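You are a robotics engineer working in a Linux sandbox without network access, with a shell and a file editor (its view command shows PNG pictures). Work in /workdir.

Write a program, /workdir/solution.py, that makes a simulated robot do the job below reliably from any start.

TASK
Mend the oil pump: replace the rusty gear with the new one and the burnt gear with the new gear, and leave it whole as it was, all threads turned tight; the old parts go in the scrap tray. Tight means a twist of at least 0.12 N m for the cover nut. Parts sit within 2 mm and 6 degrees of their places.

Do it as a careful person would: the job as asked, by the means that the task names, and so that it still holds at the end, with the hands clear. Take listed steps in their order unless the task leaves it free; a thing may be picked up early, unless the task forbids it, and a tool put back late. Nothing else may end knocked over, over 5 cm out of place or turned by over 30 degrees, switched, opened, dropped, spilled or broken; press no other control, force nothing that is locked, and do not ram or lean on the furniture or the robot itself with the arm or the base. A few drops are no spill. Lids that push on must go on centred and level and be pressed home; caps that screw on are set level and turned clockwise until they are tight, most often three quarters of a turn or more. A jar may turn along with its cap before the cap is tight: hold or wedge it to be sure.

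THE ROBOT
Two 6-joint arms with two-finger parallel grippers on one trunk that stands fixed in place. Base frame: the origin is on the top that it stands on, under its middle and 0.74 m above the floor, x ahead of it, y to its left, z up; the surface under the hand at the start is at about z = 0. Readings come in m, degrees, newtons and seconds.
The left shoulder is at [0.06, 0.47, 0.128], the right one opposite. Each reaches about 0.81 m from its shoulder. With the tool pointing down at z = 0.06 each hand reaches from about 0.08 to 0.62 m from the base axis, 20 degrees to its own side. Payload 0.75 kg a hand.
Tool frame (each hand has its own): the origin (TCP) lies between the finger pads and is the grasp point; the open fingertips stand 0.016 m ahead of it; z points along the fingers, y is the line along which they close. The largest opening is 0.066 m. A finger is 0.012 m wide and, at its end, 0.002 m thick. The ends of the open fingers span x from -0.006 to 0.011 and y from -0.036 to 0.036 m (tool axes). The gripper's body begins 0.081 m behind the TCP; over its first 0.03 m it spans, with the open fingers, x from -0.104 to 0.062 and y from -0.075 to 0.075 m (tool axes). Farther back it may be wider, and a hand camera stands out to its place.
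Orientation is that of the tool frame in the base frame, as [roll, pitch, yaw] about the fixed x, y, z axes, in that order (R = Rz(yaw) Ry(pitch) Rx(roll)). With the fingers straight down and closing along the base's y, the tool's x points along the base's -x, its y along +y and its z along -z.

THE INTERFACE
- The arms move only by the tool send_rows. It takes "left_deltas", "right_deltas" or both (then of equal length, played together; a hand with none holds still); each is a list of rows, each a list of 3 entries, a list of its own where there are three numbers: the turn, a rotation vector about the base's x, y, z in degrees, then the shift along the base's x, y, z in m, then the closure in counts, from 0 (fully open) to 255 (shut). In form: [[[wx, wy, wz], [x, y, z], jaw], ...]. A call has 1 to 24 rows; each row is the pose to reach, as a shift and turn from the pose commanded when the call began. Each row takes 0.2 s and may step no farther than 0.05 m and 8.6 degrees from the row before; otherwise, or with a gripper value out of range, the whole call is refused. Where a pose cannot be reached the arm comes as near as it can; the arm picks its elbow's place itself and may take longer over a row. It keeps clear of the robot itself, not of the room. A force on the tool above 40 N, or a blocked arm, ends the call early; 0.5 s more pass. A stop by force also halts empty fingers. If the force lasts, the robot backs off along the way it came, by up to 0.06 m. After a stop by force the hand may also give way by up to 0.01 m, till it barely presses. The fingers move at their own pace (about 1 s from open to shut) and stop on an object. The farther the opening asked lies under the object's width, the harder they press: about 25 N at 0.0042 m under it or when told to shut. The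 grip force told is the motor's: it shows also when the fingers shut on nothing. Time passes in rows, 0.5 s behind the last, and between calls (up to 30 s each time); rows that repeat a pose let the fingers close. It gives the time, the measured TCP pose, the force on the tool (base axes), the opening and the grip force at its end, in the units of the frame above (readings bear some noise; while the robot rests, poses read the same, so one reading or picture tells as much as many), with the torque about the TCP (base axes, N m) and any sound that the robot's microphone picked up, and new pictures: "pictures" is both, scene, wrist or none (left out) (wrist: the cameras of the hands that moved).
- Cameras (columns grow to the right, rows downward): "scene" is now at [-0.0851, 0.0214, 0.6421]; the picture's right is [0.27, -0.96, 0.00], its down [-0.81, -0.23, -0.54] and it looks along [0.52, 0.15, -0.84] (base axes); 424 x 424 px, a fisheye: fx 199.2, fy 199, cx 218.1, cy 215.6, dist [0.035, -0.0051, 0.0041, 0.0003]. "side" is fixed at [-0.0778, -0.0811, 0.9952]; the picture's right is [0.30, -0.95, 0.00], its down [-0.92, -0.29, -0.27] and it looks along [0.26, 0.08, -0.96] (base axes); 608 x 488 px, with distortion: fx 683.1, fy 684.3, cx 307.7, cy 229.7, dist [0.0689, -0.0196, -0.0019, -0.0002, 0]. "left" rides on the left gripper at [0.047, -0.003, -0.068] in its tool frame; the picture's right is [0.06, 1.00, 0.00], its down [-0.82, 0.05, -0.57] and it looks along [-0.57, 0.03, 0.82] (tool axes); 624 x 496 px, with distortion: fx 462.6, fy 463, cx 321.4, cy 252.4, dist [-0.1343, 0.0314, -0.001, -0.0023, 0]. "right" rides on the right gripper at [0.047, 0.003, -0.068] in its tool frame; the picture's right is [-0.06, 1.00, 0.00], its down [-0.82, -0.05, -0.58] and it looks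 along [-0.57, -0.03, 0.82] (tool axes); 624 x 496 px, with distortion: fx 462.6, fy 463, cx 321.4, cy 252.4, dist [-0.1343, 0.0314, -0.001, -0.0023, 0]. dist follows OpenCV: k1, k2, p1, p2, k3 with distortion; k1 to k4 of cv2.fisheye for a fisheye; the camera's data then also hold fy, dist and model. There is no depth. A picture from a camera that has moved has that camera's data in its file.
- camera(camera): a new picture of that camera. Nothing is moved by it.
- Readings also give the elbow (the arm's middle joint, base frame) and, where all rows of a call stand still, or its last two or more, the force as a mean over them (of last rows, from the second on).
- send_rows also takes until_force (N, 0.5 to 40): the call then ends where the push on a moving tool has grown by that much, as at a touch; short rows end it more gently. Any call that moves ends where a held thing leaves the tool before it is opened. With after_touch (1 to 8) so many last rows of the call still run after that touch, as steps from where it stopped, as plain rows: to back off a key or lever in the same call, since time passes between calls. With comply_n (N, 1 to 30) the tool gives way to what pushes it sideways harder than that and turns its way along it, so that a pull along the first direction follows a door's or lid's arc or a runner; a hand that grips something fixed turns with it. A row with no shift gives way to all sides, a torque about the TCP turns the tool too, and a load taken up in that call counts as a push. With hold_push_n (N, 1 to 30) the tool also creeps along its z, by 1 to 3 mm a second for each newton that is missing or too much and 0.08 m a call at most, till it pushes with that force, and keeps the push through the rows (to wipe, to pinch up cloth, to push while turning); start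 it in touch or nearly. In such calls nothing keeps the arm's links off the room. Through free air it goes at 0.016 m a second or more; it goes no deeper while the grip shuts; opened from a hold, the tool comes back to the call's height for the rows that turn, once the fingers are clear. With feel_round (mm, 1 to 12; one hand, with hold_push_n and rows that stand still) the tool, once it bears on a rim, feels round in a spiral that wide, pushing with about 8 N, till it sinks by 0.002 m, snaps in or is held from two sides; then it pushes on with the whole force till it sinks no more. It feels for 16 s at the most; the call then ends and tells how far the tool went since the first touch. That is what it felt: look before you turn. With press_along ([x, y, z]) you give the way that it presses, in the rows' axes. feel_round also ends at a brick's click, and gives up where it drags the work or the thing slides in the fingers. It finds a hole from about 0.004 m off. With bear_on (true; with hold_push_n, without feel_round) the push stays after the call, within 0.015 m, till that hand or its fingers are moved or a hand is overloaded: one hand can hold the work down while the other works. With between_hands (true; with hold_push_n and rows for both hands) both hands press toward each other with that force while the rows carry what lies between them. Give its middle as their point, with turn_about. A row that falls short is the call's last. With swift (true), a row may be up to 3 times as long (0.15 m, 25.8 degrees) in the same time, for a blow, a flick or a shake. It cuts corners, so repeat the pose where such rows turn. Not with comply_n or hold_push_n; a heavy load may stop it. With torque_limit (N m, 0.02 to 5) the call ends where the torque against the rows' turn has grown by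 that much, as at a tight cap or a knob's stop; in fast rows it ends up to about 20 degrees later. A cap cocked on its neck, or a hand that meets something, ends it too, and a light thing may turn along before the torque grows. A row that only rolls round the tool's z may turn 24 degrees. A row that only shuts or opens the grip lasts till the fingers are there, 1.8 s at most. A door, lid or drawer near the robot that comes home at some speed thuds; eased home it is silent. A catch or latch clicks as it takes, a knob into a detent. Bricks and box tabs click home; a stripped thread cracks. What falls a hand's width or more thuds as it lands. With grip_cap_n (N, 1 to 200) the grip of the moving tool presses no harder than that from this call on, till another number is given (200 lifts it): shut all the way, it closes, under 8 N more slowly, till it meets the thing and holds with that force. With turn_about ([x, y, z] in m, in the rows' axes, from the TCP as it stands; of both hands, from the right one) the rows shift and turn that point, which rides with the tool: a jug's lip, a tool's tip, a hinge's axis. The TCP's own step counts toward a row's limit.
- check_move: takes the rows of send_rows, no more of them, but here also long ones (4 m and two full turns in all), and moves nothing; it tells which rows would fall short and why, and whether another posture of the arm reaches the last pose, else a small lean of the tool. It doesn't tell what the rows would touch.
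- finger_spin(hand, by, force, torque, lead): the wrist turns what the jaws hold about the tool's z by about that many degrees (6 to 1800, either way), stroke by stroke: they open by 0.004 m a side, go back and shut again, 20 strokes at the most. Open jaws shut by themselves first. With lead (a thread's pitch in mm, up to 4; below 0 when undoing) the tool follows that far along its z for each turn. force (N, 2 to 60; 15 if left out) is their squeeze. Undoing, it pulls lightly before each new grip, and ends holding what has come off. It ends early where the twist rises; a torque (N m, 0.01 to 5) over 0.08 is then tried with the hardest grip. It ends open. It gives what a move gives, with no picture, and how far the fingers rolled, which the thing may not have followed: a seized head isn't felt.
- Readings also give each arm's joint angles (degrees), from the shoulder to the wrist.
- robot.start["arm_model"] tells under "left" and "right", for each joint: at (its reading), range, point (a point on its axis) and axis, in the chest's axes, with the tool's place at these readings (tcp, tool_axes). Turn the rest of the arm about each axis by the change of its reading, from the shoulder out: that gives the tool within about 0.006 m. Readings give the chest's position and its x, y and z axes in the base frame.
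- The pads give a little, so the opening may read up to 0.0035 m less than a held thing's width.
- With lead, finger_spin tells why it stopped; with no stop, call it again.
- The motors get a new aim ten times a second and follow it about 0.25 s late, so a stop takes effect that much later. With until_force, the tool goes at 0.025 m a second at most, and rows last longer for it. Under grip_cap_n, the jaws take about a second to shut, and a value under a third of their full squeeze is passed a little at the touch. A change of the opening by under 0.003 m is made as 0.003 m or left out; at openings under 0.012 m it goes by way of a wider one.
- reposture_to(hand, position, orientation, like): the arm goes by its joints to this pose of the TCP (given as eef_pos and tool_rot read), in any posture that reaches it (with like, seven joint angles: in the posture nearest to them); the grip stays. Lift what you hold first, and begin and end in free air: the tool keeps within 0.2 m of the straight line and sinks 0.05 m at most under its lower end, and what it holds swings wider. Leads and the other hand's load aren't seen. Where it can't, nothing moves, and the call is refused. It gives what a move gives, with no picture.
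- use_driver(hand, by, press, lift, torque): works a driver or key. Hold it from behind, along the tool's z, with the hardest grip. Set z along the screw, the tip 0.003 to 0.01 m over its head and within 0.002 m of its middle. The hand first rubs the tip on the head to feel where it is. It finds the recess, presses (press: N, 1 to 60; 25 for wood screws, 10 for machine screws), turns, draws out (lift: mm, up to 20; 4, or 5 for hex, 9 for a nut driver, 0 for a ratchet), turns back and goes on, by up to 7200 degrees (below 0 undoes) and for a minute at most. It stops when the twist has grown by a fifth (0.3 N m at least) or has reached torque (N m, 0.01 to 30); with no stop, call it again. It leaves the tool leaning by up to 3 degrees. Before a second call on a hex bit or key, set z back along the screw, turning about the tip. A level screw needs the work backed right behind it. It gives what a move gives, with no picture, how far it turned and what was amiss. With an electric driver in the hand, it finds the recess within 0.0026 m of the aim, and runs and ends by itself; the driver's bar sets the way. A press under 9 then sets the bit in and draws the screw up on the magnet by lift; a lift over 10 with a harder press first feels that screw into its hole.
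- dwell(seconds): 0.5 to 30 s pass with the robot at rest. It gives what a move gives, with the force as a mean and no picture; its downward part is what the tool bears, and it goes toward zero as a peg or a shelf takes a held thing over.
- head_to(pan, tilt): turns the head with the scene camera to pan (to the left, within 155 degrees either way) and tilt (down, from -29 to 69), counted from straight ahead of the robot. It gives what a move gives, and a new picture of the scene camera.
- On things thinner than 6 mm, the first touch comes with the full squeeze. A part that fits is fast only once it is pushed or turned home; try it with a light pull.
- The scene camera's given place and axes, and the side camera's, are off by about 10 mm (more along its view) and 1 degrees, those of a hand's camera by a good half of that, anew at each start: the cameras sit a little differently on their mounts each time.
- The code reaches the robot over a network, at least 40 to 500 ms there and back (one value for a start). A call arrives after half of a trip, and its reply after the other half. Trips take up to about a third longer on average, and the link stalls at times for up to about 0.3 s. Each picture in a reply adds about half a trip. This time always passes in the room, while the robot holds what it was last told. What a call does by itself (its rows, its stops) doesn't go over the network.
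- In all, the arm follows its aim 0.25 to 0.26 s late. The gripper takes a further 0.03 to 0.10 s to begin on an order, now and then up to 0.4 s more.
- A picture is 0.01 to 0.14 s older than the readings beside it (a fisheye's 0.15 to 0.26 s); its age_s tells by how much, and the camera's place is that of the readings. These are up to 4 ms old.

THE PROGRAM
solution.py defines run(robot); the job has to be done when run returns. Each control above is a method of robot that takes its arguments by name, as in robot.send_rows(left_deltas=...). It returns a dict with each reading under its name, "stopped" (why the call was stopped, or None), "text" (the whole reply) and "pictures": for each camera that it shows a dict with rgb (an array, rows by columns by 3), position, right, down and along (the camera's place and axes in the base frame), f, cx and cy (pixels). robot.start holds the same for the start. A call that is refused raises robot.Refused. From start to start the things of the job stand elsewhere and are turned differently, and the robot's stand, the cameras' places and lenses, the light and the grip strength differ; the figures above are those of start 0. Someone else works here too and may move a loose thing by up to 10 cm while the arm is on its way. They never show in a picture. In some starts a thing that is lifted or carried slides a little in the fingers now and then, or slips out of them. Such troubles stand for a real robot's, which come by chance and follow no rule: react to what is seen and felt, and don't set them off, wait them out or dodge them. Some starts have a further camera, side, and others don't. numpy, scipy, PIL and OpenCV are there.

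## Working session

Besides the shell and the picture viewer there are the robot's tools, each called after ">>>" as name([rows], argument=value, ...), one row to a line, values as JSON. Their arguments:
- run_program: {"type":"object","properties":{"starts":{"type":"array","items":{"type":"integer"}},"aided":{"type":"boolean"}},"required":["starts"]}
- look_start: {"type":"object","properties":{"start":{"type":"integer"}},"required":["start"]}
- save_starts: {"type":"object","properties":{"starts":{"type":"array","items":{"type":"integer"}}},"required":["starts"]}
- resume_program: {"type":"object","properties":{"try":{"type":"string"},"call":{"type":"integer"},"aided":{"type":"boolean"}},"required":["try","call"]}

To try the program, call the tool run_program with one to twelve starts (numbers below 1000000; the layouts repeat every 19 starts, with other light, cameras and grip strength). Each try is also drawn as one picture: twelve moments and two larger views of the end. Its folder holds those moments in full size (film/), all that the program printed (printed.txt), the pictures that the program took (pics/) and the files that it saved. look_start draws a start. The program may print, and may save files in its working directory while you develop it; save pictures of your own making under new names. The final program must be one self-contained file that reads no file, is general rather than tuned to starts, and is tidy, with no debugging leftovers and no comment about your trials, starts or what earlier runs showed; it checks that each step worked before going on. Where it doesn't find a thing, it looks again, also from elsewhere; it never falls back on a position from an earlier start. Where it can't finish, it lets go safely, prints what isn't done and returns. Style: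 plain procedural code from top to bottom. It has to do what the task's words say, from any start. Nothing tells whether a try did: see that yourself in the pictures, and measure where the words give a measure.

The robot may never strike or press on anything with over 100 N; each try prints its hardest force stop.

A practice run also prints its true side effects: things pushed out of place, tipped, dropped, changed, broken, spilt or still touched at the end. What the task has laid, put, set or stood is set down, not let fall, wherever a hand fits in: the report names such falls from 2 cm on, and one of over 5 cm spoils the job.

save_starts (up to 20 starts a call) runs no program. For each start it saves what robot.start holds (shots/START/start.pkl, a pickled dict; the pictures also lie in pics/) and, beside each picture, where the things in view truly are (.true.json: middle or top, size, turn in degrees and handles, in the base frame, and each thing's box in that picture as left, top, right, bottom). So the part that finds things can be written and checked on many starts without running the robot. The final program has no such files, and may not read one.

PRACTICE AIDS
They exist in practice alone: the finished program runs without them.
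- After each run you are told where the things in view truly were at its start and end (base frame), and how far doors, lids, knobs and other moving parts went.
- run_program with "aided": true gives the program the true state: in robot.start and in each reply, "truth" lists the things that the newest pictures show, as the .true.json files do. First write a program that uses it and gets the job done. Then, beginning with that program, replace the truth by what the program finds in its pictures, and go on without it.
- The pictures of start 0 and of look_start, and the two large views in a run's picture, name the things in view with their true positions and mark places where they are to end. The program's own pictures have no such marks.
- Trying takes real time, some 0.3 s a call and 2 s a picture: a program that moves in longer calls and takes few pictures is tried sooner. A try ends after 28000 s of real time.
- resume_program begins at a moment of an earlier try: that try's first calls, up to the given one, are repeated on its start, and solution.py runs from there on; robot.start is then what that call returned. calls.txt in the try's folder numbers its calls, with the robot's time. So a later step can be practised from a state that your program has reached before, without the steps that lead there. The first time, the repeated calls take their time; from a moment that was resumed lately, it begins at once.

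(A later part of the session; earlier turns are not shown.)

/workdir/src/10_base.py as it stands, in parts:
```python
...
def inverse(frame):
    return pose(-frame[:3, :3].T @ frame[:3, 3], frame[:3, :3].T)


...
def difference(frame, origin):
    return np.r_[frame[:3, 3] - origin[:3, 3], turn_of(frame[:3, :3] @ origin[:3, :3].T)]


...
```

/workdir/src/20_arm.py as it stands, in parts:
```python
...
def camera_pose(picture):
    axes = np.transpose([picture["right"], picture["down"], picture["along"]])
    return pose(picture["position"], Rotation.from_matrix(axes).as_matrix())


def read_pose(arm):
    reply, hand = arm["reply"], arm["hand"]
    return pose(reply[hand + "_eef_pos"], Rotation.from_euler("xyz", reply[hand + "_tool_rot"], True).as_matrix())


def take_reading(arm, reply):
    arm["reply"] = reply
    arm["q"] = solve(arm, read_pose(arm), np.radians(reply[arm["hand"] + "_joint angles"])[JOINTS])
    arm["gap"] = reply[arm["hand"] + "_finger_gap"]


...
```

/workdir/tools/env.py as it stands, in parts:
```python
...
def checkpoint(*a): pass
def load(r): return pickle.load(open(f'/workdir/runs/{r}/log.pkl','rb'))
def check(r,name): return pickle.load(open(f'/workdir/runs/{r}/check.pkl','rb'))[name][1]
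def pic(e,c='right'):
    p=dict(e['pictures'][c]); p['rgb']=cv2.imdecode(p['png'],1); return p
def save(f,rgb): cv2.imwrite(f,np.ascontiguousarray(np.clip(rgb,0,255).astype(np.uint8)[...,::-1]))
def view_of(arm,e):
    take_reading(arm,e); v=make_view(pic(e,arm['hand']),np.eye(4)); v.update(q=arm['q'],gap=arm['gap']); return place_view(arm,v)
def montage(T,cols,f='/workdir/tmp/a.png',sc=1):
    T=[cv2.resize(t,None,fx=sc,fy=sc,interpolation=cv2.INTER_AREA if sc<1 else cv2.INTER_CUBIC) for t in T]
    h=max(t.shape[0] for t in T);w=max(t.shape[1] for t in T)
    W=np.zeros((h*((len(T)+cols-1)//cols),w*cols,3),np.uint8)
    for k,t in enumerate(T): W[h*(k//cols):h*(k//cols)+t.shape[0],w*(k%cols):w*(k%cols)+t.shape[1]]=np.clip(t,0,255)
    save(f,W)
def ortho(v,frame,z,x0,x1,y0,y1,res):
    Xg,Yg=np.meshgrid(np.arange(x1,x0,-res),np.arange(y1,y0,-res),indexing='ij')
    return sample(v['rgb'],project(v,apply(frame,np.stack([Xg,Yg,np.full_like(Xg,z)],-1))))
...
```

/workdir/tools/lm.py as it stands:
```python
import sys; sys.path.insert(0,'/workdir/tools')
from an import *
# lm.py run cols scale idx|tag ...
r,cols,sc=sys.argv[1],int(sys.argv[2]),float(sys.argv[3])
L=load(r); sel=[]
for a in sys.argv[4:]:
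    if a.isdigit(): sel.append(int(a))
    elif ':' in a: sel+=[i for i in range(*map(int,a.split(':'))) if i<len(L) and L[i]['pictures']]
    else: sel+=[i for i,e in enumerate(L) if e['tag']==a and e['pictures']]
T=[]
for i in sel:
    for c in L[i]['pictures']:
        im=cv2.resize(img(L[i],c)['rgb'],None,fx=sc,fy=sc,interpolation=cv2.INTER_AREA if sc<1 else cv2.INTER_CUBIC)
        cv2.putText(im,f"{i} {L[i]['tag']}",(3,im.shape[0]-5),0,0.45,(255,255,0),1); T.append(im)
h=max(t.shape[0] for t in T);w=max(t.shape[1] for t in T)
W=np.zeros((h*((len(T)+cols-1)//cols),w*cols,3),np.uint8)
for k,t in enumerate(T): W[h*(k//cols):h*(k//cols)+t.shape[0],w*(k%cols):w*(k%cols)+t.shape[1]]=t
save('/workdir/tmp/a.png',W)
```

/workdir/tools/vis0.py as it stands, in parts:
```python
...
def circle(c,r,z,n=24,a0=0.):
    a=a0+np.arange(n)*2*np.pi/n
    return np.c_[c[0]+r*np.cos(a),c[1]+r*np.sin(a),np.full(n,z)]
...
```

>>> resume_program(try="009_start2", call=294, aided=true)

```text
start 2: the program ran to its end; ended at 760 s after 385 calls; force stops 0; side effects: none; picture: runs/010_start2/film.png
truly, at the start (base frame, m): new gear middle [0.267, -0.372, 0.026], turned -173.0 degrees; new gear middle [0.379, -0.22, 0.026], turned -47.0 degrees; pump cover middle [0.236, -0.02, 0.061], turned -90.0 degrees; cover nut middle [0.2, 0.027, 0.063], turned -90.0 degrees; cover nut middle [0.2, -0.067, 0.063], turned -90.0 degrees; cover nut middle [0.272, -0.02, 0.063], turned -90.0 degrees; scrap tray top [0.193, 0.185, 0.004], turned -69.0 degrees; leaflet middle [0.483, 0.081, 0.133], turned -91.0 degrees; scrap tray middle [0.193, 0.185, 0.014], turned -69.0 degrees; gear rack middle [0.295, -0.24, 0.01], turned -90.0 degrees; spanner middle [0.5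, -0.42, 0.004], turned -30.0 degrees
truly, at the end (base frame, m): new gear middle [0.267, -0.372, 0.026], turned -173.0 degrees; new gear middle [0.379, -0.22, 0.026], turned -47.0 degrees; pump cover middle [0.149, -0.267, 0.013], turned -91.0 degrees; cover nut middle [0.205, -0.149, 0.007], turned 148.0 degrees; cover nut middle [0.165, -0.147, 0.007], turned -92.0 degrees; cover nut middle [0.125, -0.148, 0.007], turned 28.0 degrees; rusty gear middle [0.23, -0.001, 0.042], turned -90.0 degrees; burnt gear middle [0.23, -0.038, 0.042], turned -72.0 degrees; scrap tray top [0.193, 0.185, 0.004], turned -69.0 degrees; scrap tray middle [0.193, 0.185, 0.014], turned -69.0 degrees; gear rack middle [0.295, -0.24, 0.01], turned -90.0 degrees; leaflet middle [0.483, 0.081, 0.133], turned -91.0 degrees
0.0 gap 21.5 28.800 F [1.0, 1.8, -5.5] Mz 0.050 None
[642|348] [([0.236, -0.02, 0.113], -91.0, 0)]
[647|353] lower tip [ 140.51 -260.14   24.08] yaw 90.0 tilt 0.3 gap 21.5 29.200 F [0.6, -0.3, 0.0] Mz 0.000 None
[649|355] lower tip [ 139.59 -260.8    19.68] yaw 90.0 tilt 0.4 gap 21.5 29.400 F [0.1, -0.8, 0.0] Mz -0.030 None
[649|355] lower tip [ 139.59 -260.8    19.68] yaw 90.0 tilt 0.4 gap 21.5 29.400 F [0.1, -0.8, 0.0] Mz -0.030 None
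[650|356] lower tip [ 139.81 -260.42   15.21] yaw 90.4 tilt 0.4 gap 21.5 29.000 F [-0.4, 0.7, 0.6] Mz 0.020 None
[651|357] lower tip [ 139.97 -259.96   11.92] yaw 89.8 tilt 0.3 gap 21.5 29.400 F [0.3, 0.3, -0.1] Mz -0.020 None
[652|358] lower tip [ 139.9  -260.28   10.19] yaw 89.7 tilt 0.2 gap 21.5 28.300 F [-1.6, -3.4, 15.2] Mz -0.070 None
[654|360] [([0.149, -0.267, 0.013], -91.0, 0)]
[656|362] CHECKPOINT open
[679|385] [{'name': 'new gear', 'centre': [0.267, -0.372, 0.026], 'size': [0.042, 0.041, 0.052], 'yaw': -173.0, 'tilt': 0, 'foot_top_z': [0.0, 0.052]}, {'name': 'new gear', 'centre': [0.379, -0.22, 0.026], 'size': [0.042, 0.041, 0.052], 'yaw': -47.0, 'tilt': 0, 'foot_top_z': [0.0, 0.052]}, {'name': 'pump cover', 'centre': [0.149, -0.267, 0.013], 'size': [0.116, 0.094, 0.025], 'yaw': -91.0, 'tilt': 0, 'foot_top_z': [0.0, 0.025]}, {'name': 'cover nut', 'centre': [0.205, -0.149, 0.007], 'size': [0.018, 0.018, 0.013], 'yaw': 148.0, 'tilt': 0, 'foot_top_z': [0.0, 0.013]}, {'name': 'cover nut', 'centre': [0.165, -0.147, 0.007], 'size': [0.018, 0.018, 0.013], 'yaw': -92.0, 'tilt': 0, 'foot_top_z': [0.0, 0.013]}, {'name': 'cover nut', 'centre': [0.125, -0.148, 0.007], 'size': [0.018, 0.018, 0.013], 'yaw': 28.0, 'tilt': 0, 'foot_top_z': [0.0, 0.013]}, {'name': 'rusty gear', 'centre': [0.23, -0.001, 0.042], 'size': [0.042, 0.041, 0.052], 'yaw': -90.0, 'tilt': 0, 'foot_top_z': [0.016, 0.068]}, {'name': 'burnt gear', 'centre': [0.23, -0.038, 0.042], 'size': [0.042, 0.041, 0.052], 'yaw': -72.0, 'tilt': 0, 'foot_top_z': [0.016, 0.068]}, {'name': 'scrap tray', 'top': [0.193, 0.185, 0.004], 'size': [0.156, 0.106], 'yaw': -69.0}, {'name': 'scrap tray', 'centre': [0.193, 0.185, 0.014], 'size': [0.17, 0.12, 0.028], 'yaw': -69.0, 'tilt': 0, 'foot_top_z': [0.0, 0.028]}, {'name': 'gear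 rack', 'centre': [0.295, -0.24, 0.01], 'size': [0.15, 0.06, 0.02], 'yaw': -90.0, 'tilt': 0, 'foot_top_z': [0.0, 0.02]}, {'name': 'leaflet', 'centre': [0.483, 0.081, 0.133], 'size': [0.42, 0.193, 0.265], 'yaw': -91.0, 'tilt': 0, 'foot_top_z': [0.0, 0.265]}]
```

```bash
cd /workdir && cat runs/010_start2/printed.txt | head -60 | cut -c1-200; python tools/lm.py 010_start2 3 1 364 366 368 370 372 374 376 378 380
```

```text
[303|9] put tip [ 119.06 -138.78    3.93] yaw 0.1 tilt 0.2 gap 13.2 28.400 F [-3.2, -2.2, 19.2] Mz -0.110 None
[413|119] pull 16 tip [189.46  36.5   67.45] yaw 119.0 tilt 0.7 gap 13.2 28.600 F [2.0, 12.2, -3.3] Mz -0.040 None
[419|125] pull 17 tip [189.48  36.74  67.86] yaw 119.1 tilt 0.8 gap 13.2 29.500 F [2.9, 10.5, -5.3] Mz -0.070 None
[425|131] pull 18 tip [189.8   36.15  67.79] yaw 119.2 tilt 0.7 gap 13.2 29.000 F [0.3, 1.4, -3.3] Mz -0.060 None
[431|137] pull 19 tip [189.49  36.77  67.61] yaw 119.4 tilt 0.7 gap 13.2 28.400 F [-0.5, 1.2, -3.9] Mz 0.030 None
[437|143] pull 20 tip [189.58  36.72  68.64] yaw 119.4 tilt 0.8 gap 12.9 28.500 F [1.6, 5.5, -2.1] Mz 0.010 None
[445|151] pull 21 tip [189.44  37.31  70.86] yaw 120.0 tilt 1.1 gap 13.2 29.000 F [0.7, 7.0, -1.1] Mz 0.080 None
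[452|158] pull 22 tip [189.75  36.36  67.72] yaw 119.6 tilt 0.5 gap 13.2 29.100 F [2.2, 7.8, -1.6] Mz 0.010 None
[462|168] pull 23 tip [189.37  36.18  77.11] yaw 120.2 tilt 1.5 gap 13.2 28.700 F [-0.1, 1.7, -2.9] Mz -0.010 None
[464|170] [([0.2, 0.025, 0.126], -92.0, 2), ([0.2, -0.067, 0.063], -90.0, 0), ([0.125, -0.148, 0.007], 28.0, 0)]
[469|175] put tip [ 199.71 -139.58    4.12] yaw -0.1 tilt 0.2 gap 13.2 28.900 F [-1.2, -0.7, 10.7] Mz -0.020 None
[574|280] pull 16 tip [191.7  -57.07  67.52] yaw 119.6 tilt 0.6 gap 13.2 29.100 F [3.4, 9.3, -9.9] Mz -0.040 None
[584|290] pull 17 tip [191.37 -57.28  66.18] yaw 120.1 tilt 1.2 gap 13.2 29.300 F [1.7, 7.8, -14.4] Mz 0.000 None
[591|297] pull 18 tip [192.15 -56.88  71.65] yaw 119.3 tilt 1.3 gap 13.2 28.700 F [0.5, 1.9, -3.8] Mz 0.000 None
[593|299] [([0.205, -0.149, 0.007], 148.0, 0), ([0.201, -0.068, 0.115], 28.0, 2), ([0.125, -0.148, 0.007], 28.0, 0)]
[597|303] put tip [ 159.37 -139.34    4.26] yaw 0.1 tilt 0.3 gap 13.2 28.800 F [-1.0, 0.3, 8.8] Mz 0.000 None
[600|306] CHECKPOINT nutsoff
[616|322] cover gripped tip [220.7  -10.09  57.56] yaw 90.6 tilt 0.2 gap 21.5 28.400 F [-0.9, 0.1, 4.8] Mz 0.050 None
[617|323] CHECKPOINT covergrip
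[620|326] lift tip [220.98 -10.5   58.65] yaw 90.3 tilt 0.4 gap 21.5 29.000 F [1.1, 2.7, -7.8] Mz 0.300 None
[621|327] [([0.236, -0.02, 0.062], -91.0, 0)]
[623|329] lift tip [221.25 -10.58  63.47] yaw 90.1 tilt 0.2 gap 21.5 29.400 F [1.0, 3.7, -7.6] Mz 0.310 None
[624|330] [([0.236, -0.02, 0.067], -91.0, 0)]
[625|331] lift tip [221.1  -10.54  68.06] yaw 89.9 tilt 0.2 gap 21.5 29.400 F [1.3, 3.9, -8.8] Mz 0.280 None
[626|332] [([0.236, -0.02, 0.071], -91.0, 0)]
[629|335] lift tip [221.61  -9.22  74.82] yaw 88.9 tilt 0.4 gap 21.5 29.000 F [-0.4, -0.1, -2.0] Mz 0.010 None
[630|336] [([0.237, -0.019, 0.078], -92.0, 0)]
[631|337] lift tip [221.67  -9.54  75.51] yaw 89.4 tilt 0.2 gap 21.5 29.000 F [-1.5, -4.4, -3.9] Mz 0.010 None
[632|338] [([0.237, -0.019, 0.079], -92.0, 0)]
[634|340] lift tip [221.86  -9.85  80.47] yaw 89.9 tilt 0.2 gap 21.5 28.700 F [-0.3, 1.2, -6.3] Mz 0.000 None
[635|341] [([0.237, -0.02, 0.084], -91.0, 0)]
[638|344] lift tip [221.14 -10.16  92.93] yaw 90.0 tilt 0.1 gap 21.5 29.400 F [-1.1, -3.0, -3.4] Mz 0.040 None
[639|345] [([0.236, -0.02, 0.096], -91.0, 0)]
[641|347] lift tip [221.17 -10.13 109.49] yaw 89.9 tilt 0.0 gap 21.5 28.800 F [1.0, 1.8, -5.5] Mz 0.050 None
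[642|348] [([0.236, -0.02, 0.113], -91.0, 0)]
[647|353] lower tip [ 140.51 -260.14   24.08] yaw 90.0 tilt 0.3 gap 21.5 29.200 F [0.6, -0.3, 0.0] Mz 0.000 None
[649|355] lower tip [ 139.59 -260.8    19.68] yaw 90.0 tilt 0.4 gap 21.5 29.400 F [0.1, -0.8, 0.0] Mz -0.030 None
[649|355] lower tip [ 139.59 -260.8    19.68] yaw 90.0 tilt 0.4 gap 21.5 29.400 F [0.1, -0.8, 0.0] Mz -0.030 None
[650|356] lower tip [ 139.81 -260.42   15.21] yaw 90.4 tilt 0.4 gap 21.5 29.000 F [-0.4, 0.7, 0.6] Mz 0.020 None
[651|357] lower tip [ 139.97 -259.96   11.92] yaw 89.8 tilt 0.3 gap 21.5 29.400 F [0.3, 0.3, -0.1] Mz -0.020 None
[652|358] lower tip [ 139.9  -260.28   10.19] yaw 89.7 tilt 0.2 gap 21.5 28.300 F [-1.6, -3.4, 15.2] Mz -0.070 None
[654|360] [([0.149, -0.267, 0.013], -91.0, 0)]
[656|362] CHECKPOINT open
[679|385] [{'name': 'new gear', 'centre': [0.267, -0.372, 0.026], 'size': [0.042, 0.041, 0.052], 'yaw': -173.0, 'tilt': 0, 'foot_top_z': [0.0, 0.052]}, {'name': 'new gear', 'centre': [0.379, -0.22, 0.
```

View /workdir/tmp/a.png

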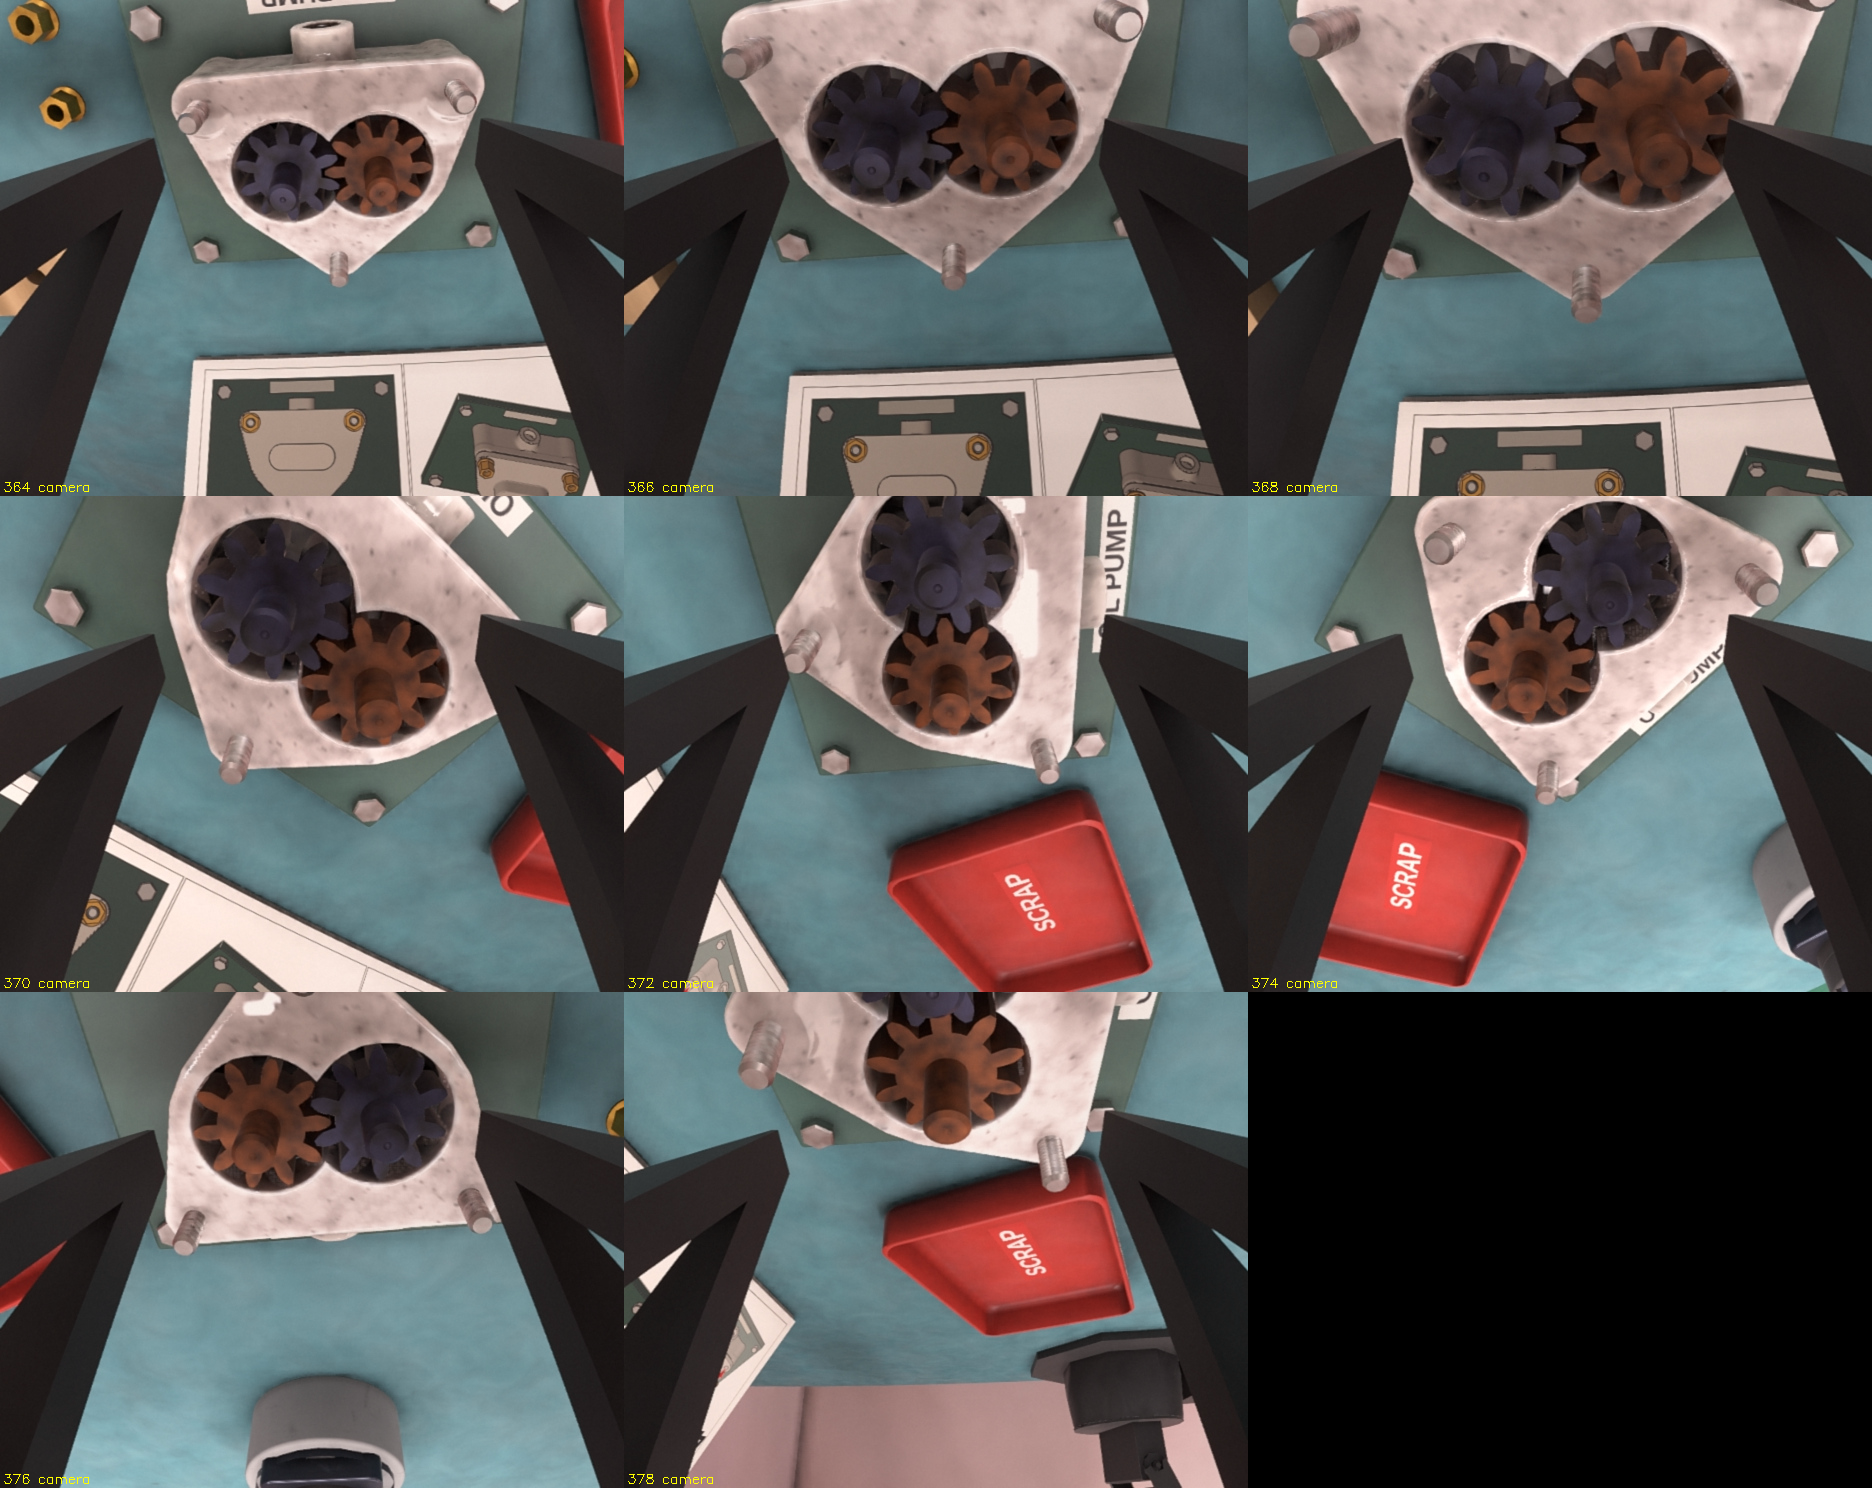

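```bash
cd /workdir
cat > tmp/o1.py <<'EOF'
exec(open('/workdir/tools/env.py').read())
L=load('010_start2'); job=check('010_start2','open'); arm=job['arm']; pump=job['pump']
T=[]
for i in (366,368,372,376):
    v=view_of(arm,L[i]); im=ortho(v,pump,0.048,-0.045,0.055,-0.062,0.062,0.000135)
    im=(255*(im/255.)**0.6).astype(np.uint8)
    for y in (18.5,-18.5):
        for r in (21,22.5): cv2.circle(im,(int((62-y)/.135),int(55/.135)),int(r/.135),(0,255,0),1)
    T.append(im)
montage(T,2)
EOF
python tmp/o1.py
```

```text
Traceback (most recent call last):
  File "/workdir/tmp/o1.py", line 5, in <module>
    v=view_of(arm,L[i]); im=ortho(v,pump,0.048,-0.045,0.055,-0.062,0.062,0.000135)
  File "<string>", line 14, in view_of
  File "<string>", line 123, in take_reading
  File "<string>", line 118, in read_pose
KeyError: 'right_eef_pos'
```

View /workdir/tmp/a.png

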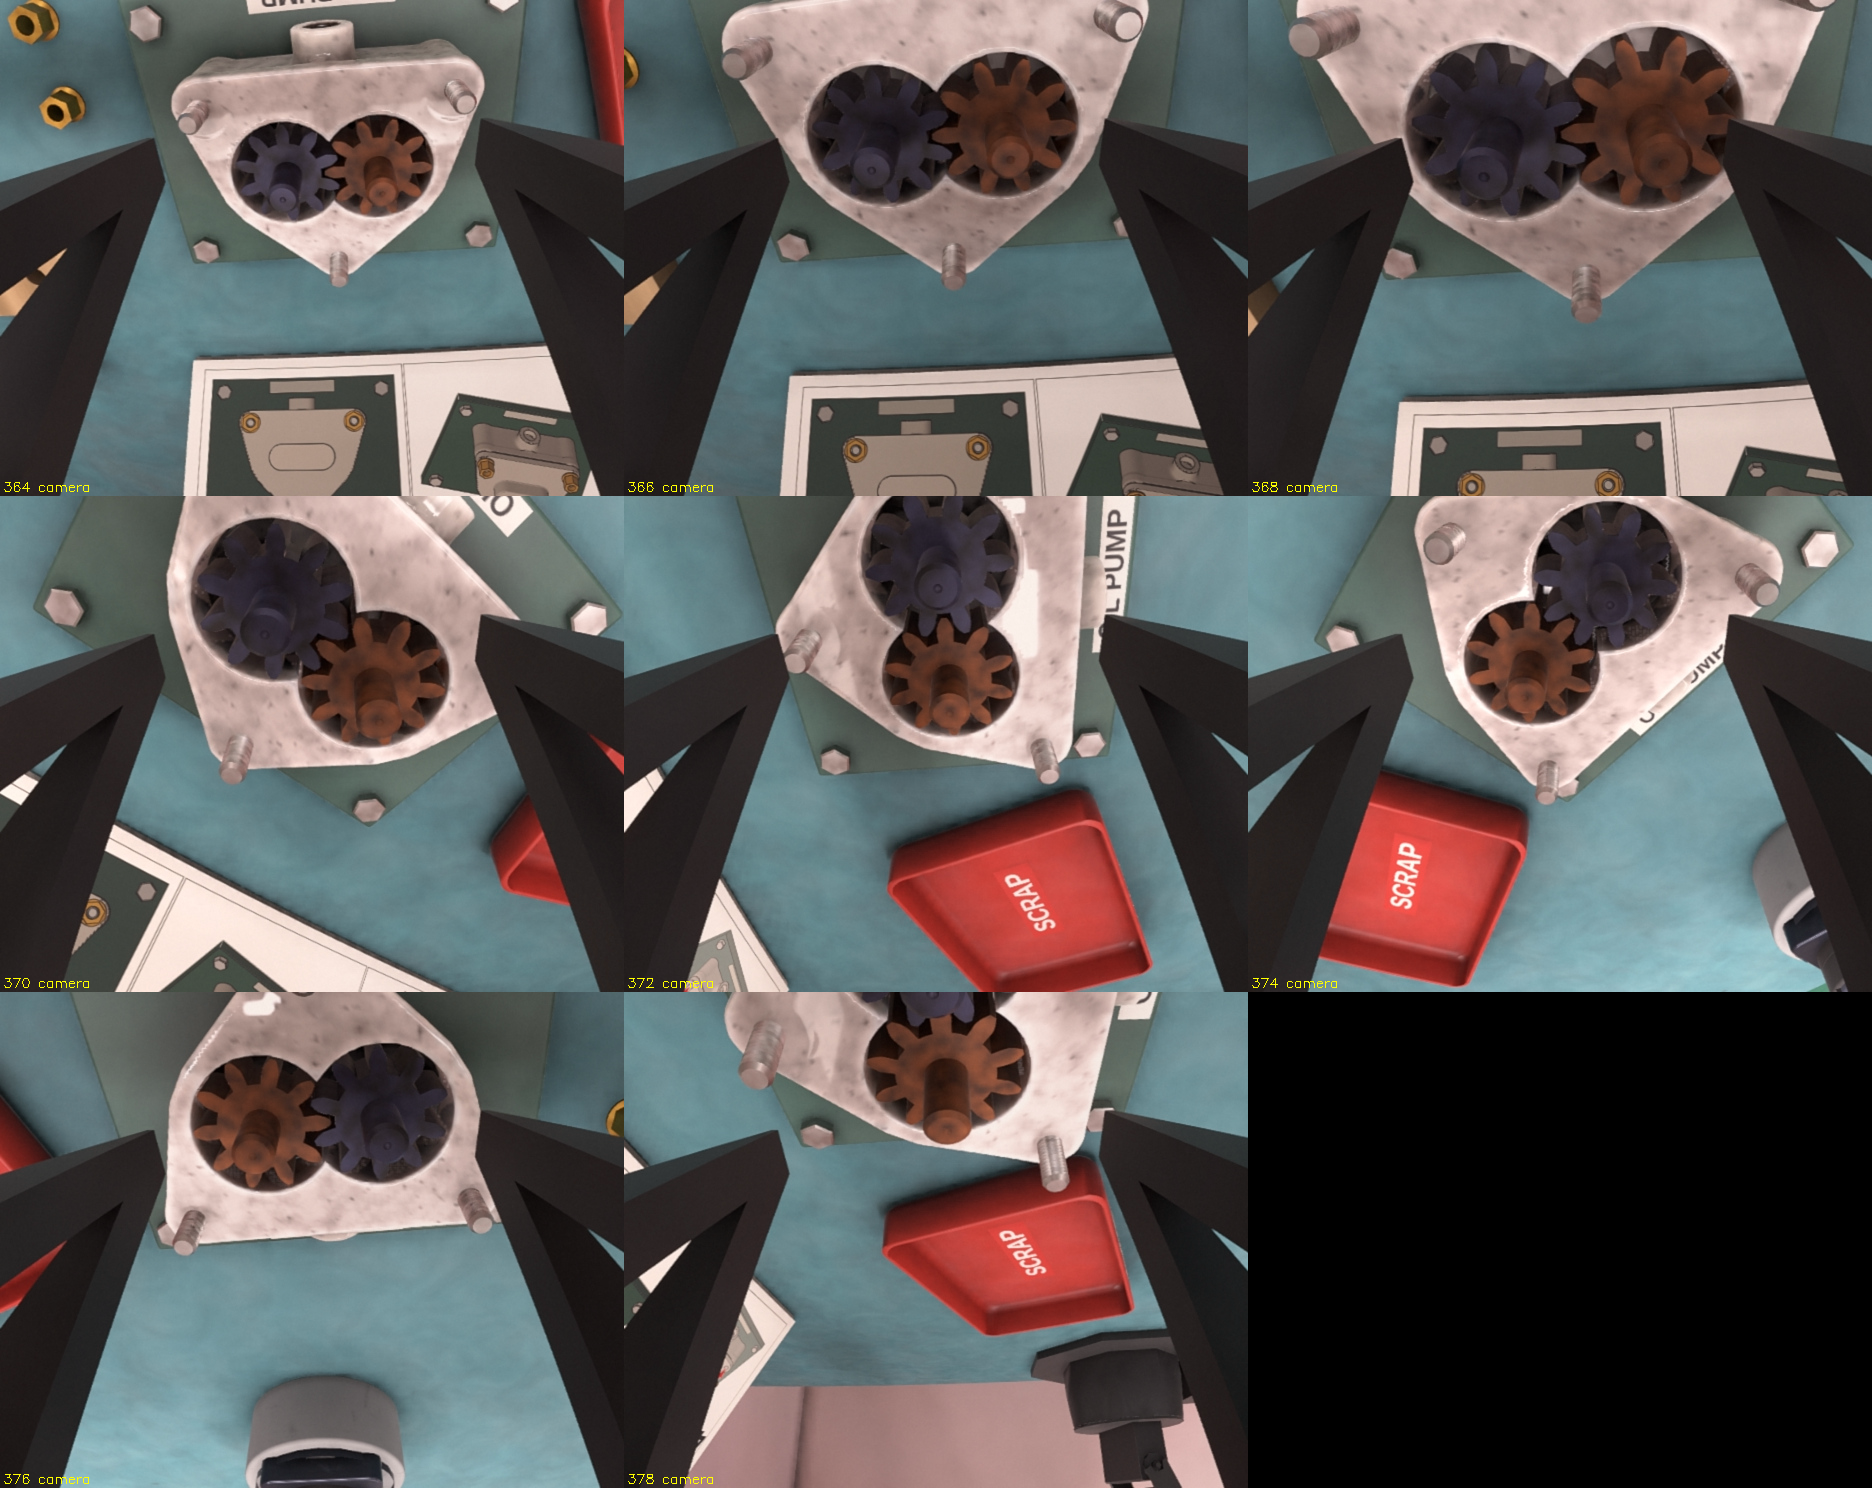

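```bash
cd /workdir && cat > tmp/o0.py <<'EOF'
exec(open('/workdir/tools/env.py').read())
L=load('010_start2'); job=check('010_start2','open'); arm=job['arm']; pump=job['pump']
print({k:v for k,v in L[366].items() if k not in('pictures','truth')}); print({k:v for k,v in L[366]['pictures']['right'].items() if k!='png'})
for i,e in enumerate(L):
    if e['tag']=='camera':
        take_reading(arm,L[i-1]); print(i,difference(camera_pose(e['pictures']['right'])@inverse(arm['told_mount']),read_pose(arm))*[1e3,1e3,1e3,57,57,57])
print(L[365]['text'])
EOF
python tmp/o0.py
```

```text
{'stopped': None, 'text': 'taken', 'taken': '', 'tag': 'camera', 'args': {'camera': 'right'}, 'call': 660}
{'position': array([ 0.17, -0.01,  0.17]), 'right': array([ 0.07,  1.  , -0.05]), 'down': array([ 0.77, -0.02,  0.63]), 'along': array([ 0.63, -0.09, -0.77]), 'f': 462.6, 'cx': 321.4, 'cy': 252.4, 'fy': 463.0, 'dist': array([-0.13,  0.03, -0.  , -0.  ,  0.  ]), 'model': 'radial', 'age_s': 0.028}
11 [ 0.08  0.17  0.26  0.04  0.01 -0.08]
170 [-2.3   0.55  0.1   0.    0.06 -0.02]
177 [ 0.11  0.19 -0.18  0.05  0.03 -0.02]
299 [-2.02  0.29  0.25  0.06  0.13 -0.1 ]
305 [ 0.35  0.03  0.02  0.09  0.02 -0.07]
309 [ 0.27  0.59  0.12  0.04 -0.03 -0.11]
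311 [ 0.11  0.05 -0.25  0.04  0.02 -0.09]
313 [-1.32  0.67 -0.11  0.05  0.09 -0.03]
315 [-0.27 -1.18 -0.01  0.02  0.02 -0.1 ]
321 [-1.54  0.84 -0.43  0.08  0.08 -0.09]
323 [-1.48  0.75 -0.05  0.07  0.1  -0.09]
327 [-1.55  1.07 -0.03  0.06  0.09 -0.07]
330 [-1.64  0.65  0.1   0.04  0.13 -0.11]
332 [-1.37  0.86 -0.28  0.06  0.1  -0.09]
336 [-1.25  1.04 -0.24  0.13  0.12 -0.02]
338 [-1.41  0.69 -0.06  0.07  0.08 -0.03]
341 [-1.03  0.81 -0.1   0.11  0.12 -0.01]
345 [-1.18  1.02 -0.27  0.1   0.04 -0.02]
348 [-1.42  0.89 -0.13  0.03  0.13 -0.05]
350 [-1.56  0.14 -0.31  0.07  0.08 -0.01]
360 [-1.42  0.88  0.15  0.1   0.11 -0.02]
364 [ 0.15  0.12 -0.05  0.1   0.01 -0.07]
366 [ 0.12  0.18 -0.22  0.04 -0.   -0.06]
368 [ 0.05  0.05 -0.74  0.08  0.07 -0.07]
370 [-0.89  0.55  0.04  0.01  0.08  0.03]
372 [-1.21  0.9   0.02  0.07  0.13 -0.05]
374 [-2.26  0.21 -0.04  0.02  0.1  -0.05]
376 [-2.36 -0.67 -0.2   0.04  0.16 -0.05]
378 [-1.47  1.28  0.5   0.11  0.22 -0.07]
381 [-0.03 -1.06  0.25 -0.05  0.05 -0.13]
383 [-0.62 -1.28 -0.04  0.04  0.03 -0.11]
385 [-0.14  0.44 -0.29  0.03  0.08 -0.07]
t: 731.2
left_eef_pos: [0.2965, 0.4207, 0.3037]
left_tool_rot: [-179.8, 1.1, 179.9]
left_ft_force: [-0.3, 1.0, -0.1]
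left_moment: [0.04, 0.02, -0.02]
left_finger_gap: 0.066
left_grip_force: 0.1
left_joint angles: [11.8, -21.2, 0.0, 96.9, 0.0, 103.2, 11.7]
left_elbow: [0.008, 0.4808, 0.4289]
right_eef_pos: [0.2264, -0.016, 0.1072]
right_tool_rot: [-176.6, 4.2, 179.7]
right_ft_force: [-0.1, 0.6, 2.6]
right_moment: [-0.14, 0.1, -0.04]
right_finger_gap: 0.0657
right_grip_force: 0.1
right_joint angles: [72.0, 28.6, 0.0, 72.4, -5.1, 81.1, 73.2]
right_elbow: [0.1211, -0.2841, 0.363]
right joints allow a turn about the tool's z of: [100.0, -240.0]
chest position: [0.0001, 0.0, 0.1281]
chest axes: [[1.0, 0.0, 0.0], [0.0, 1.0, 0.0], [0.0, 0.0, 1.0]]
head pan, tilt: [-7.5, 51.3]
```

```bash
cd /workdir
python - <<'EOF'
s=open('/workdir/tools/env.py').read()
s=s.replace("def load(r): return pickle.load(open(f'/workdir/runs/{r}/log.pkl','rb'))","""def load(r):
    L=pickle.load(open(f'/workdir/runs/{r}/log.pkl','rb'))
    for i,e in enumerate(L):
        if 'right_eef_pos' not in e: L[i]={**{k:v for k,v in L[i-1].items() if k not in('pictures','truth')},**e}
    return L""")
open('/workdir/tools/env.py','w').write(s)
EOF
python tmp/o1.py
```

```text
(no output)
```

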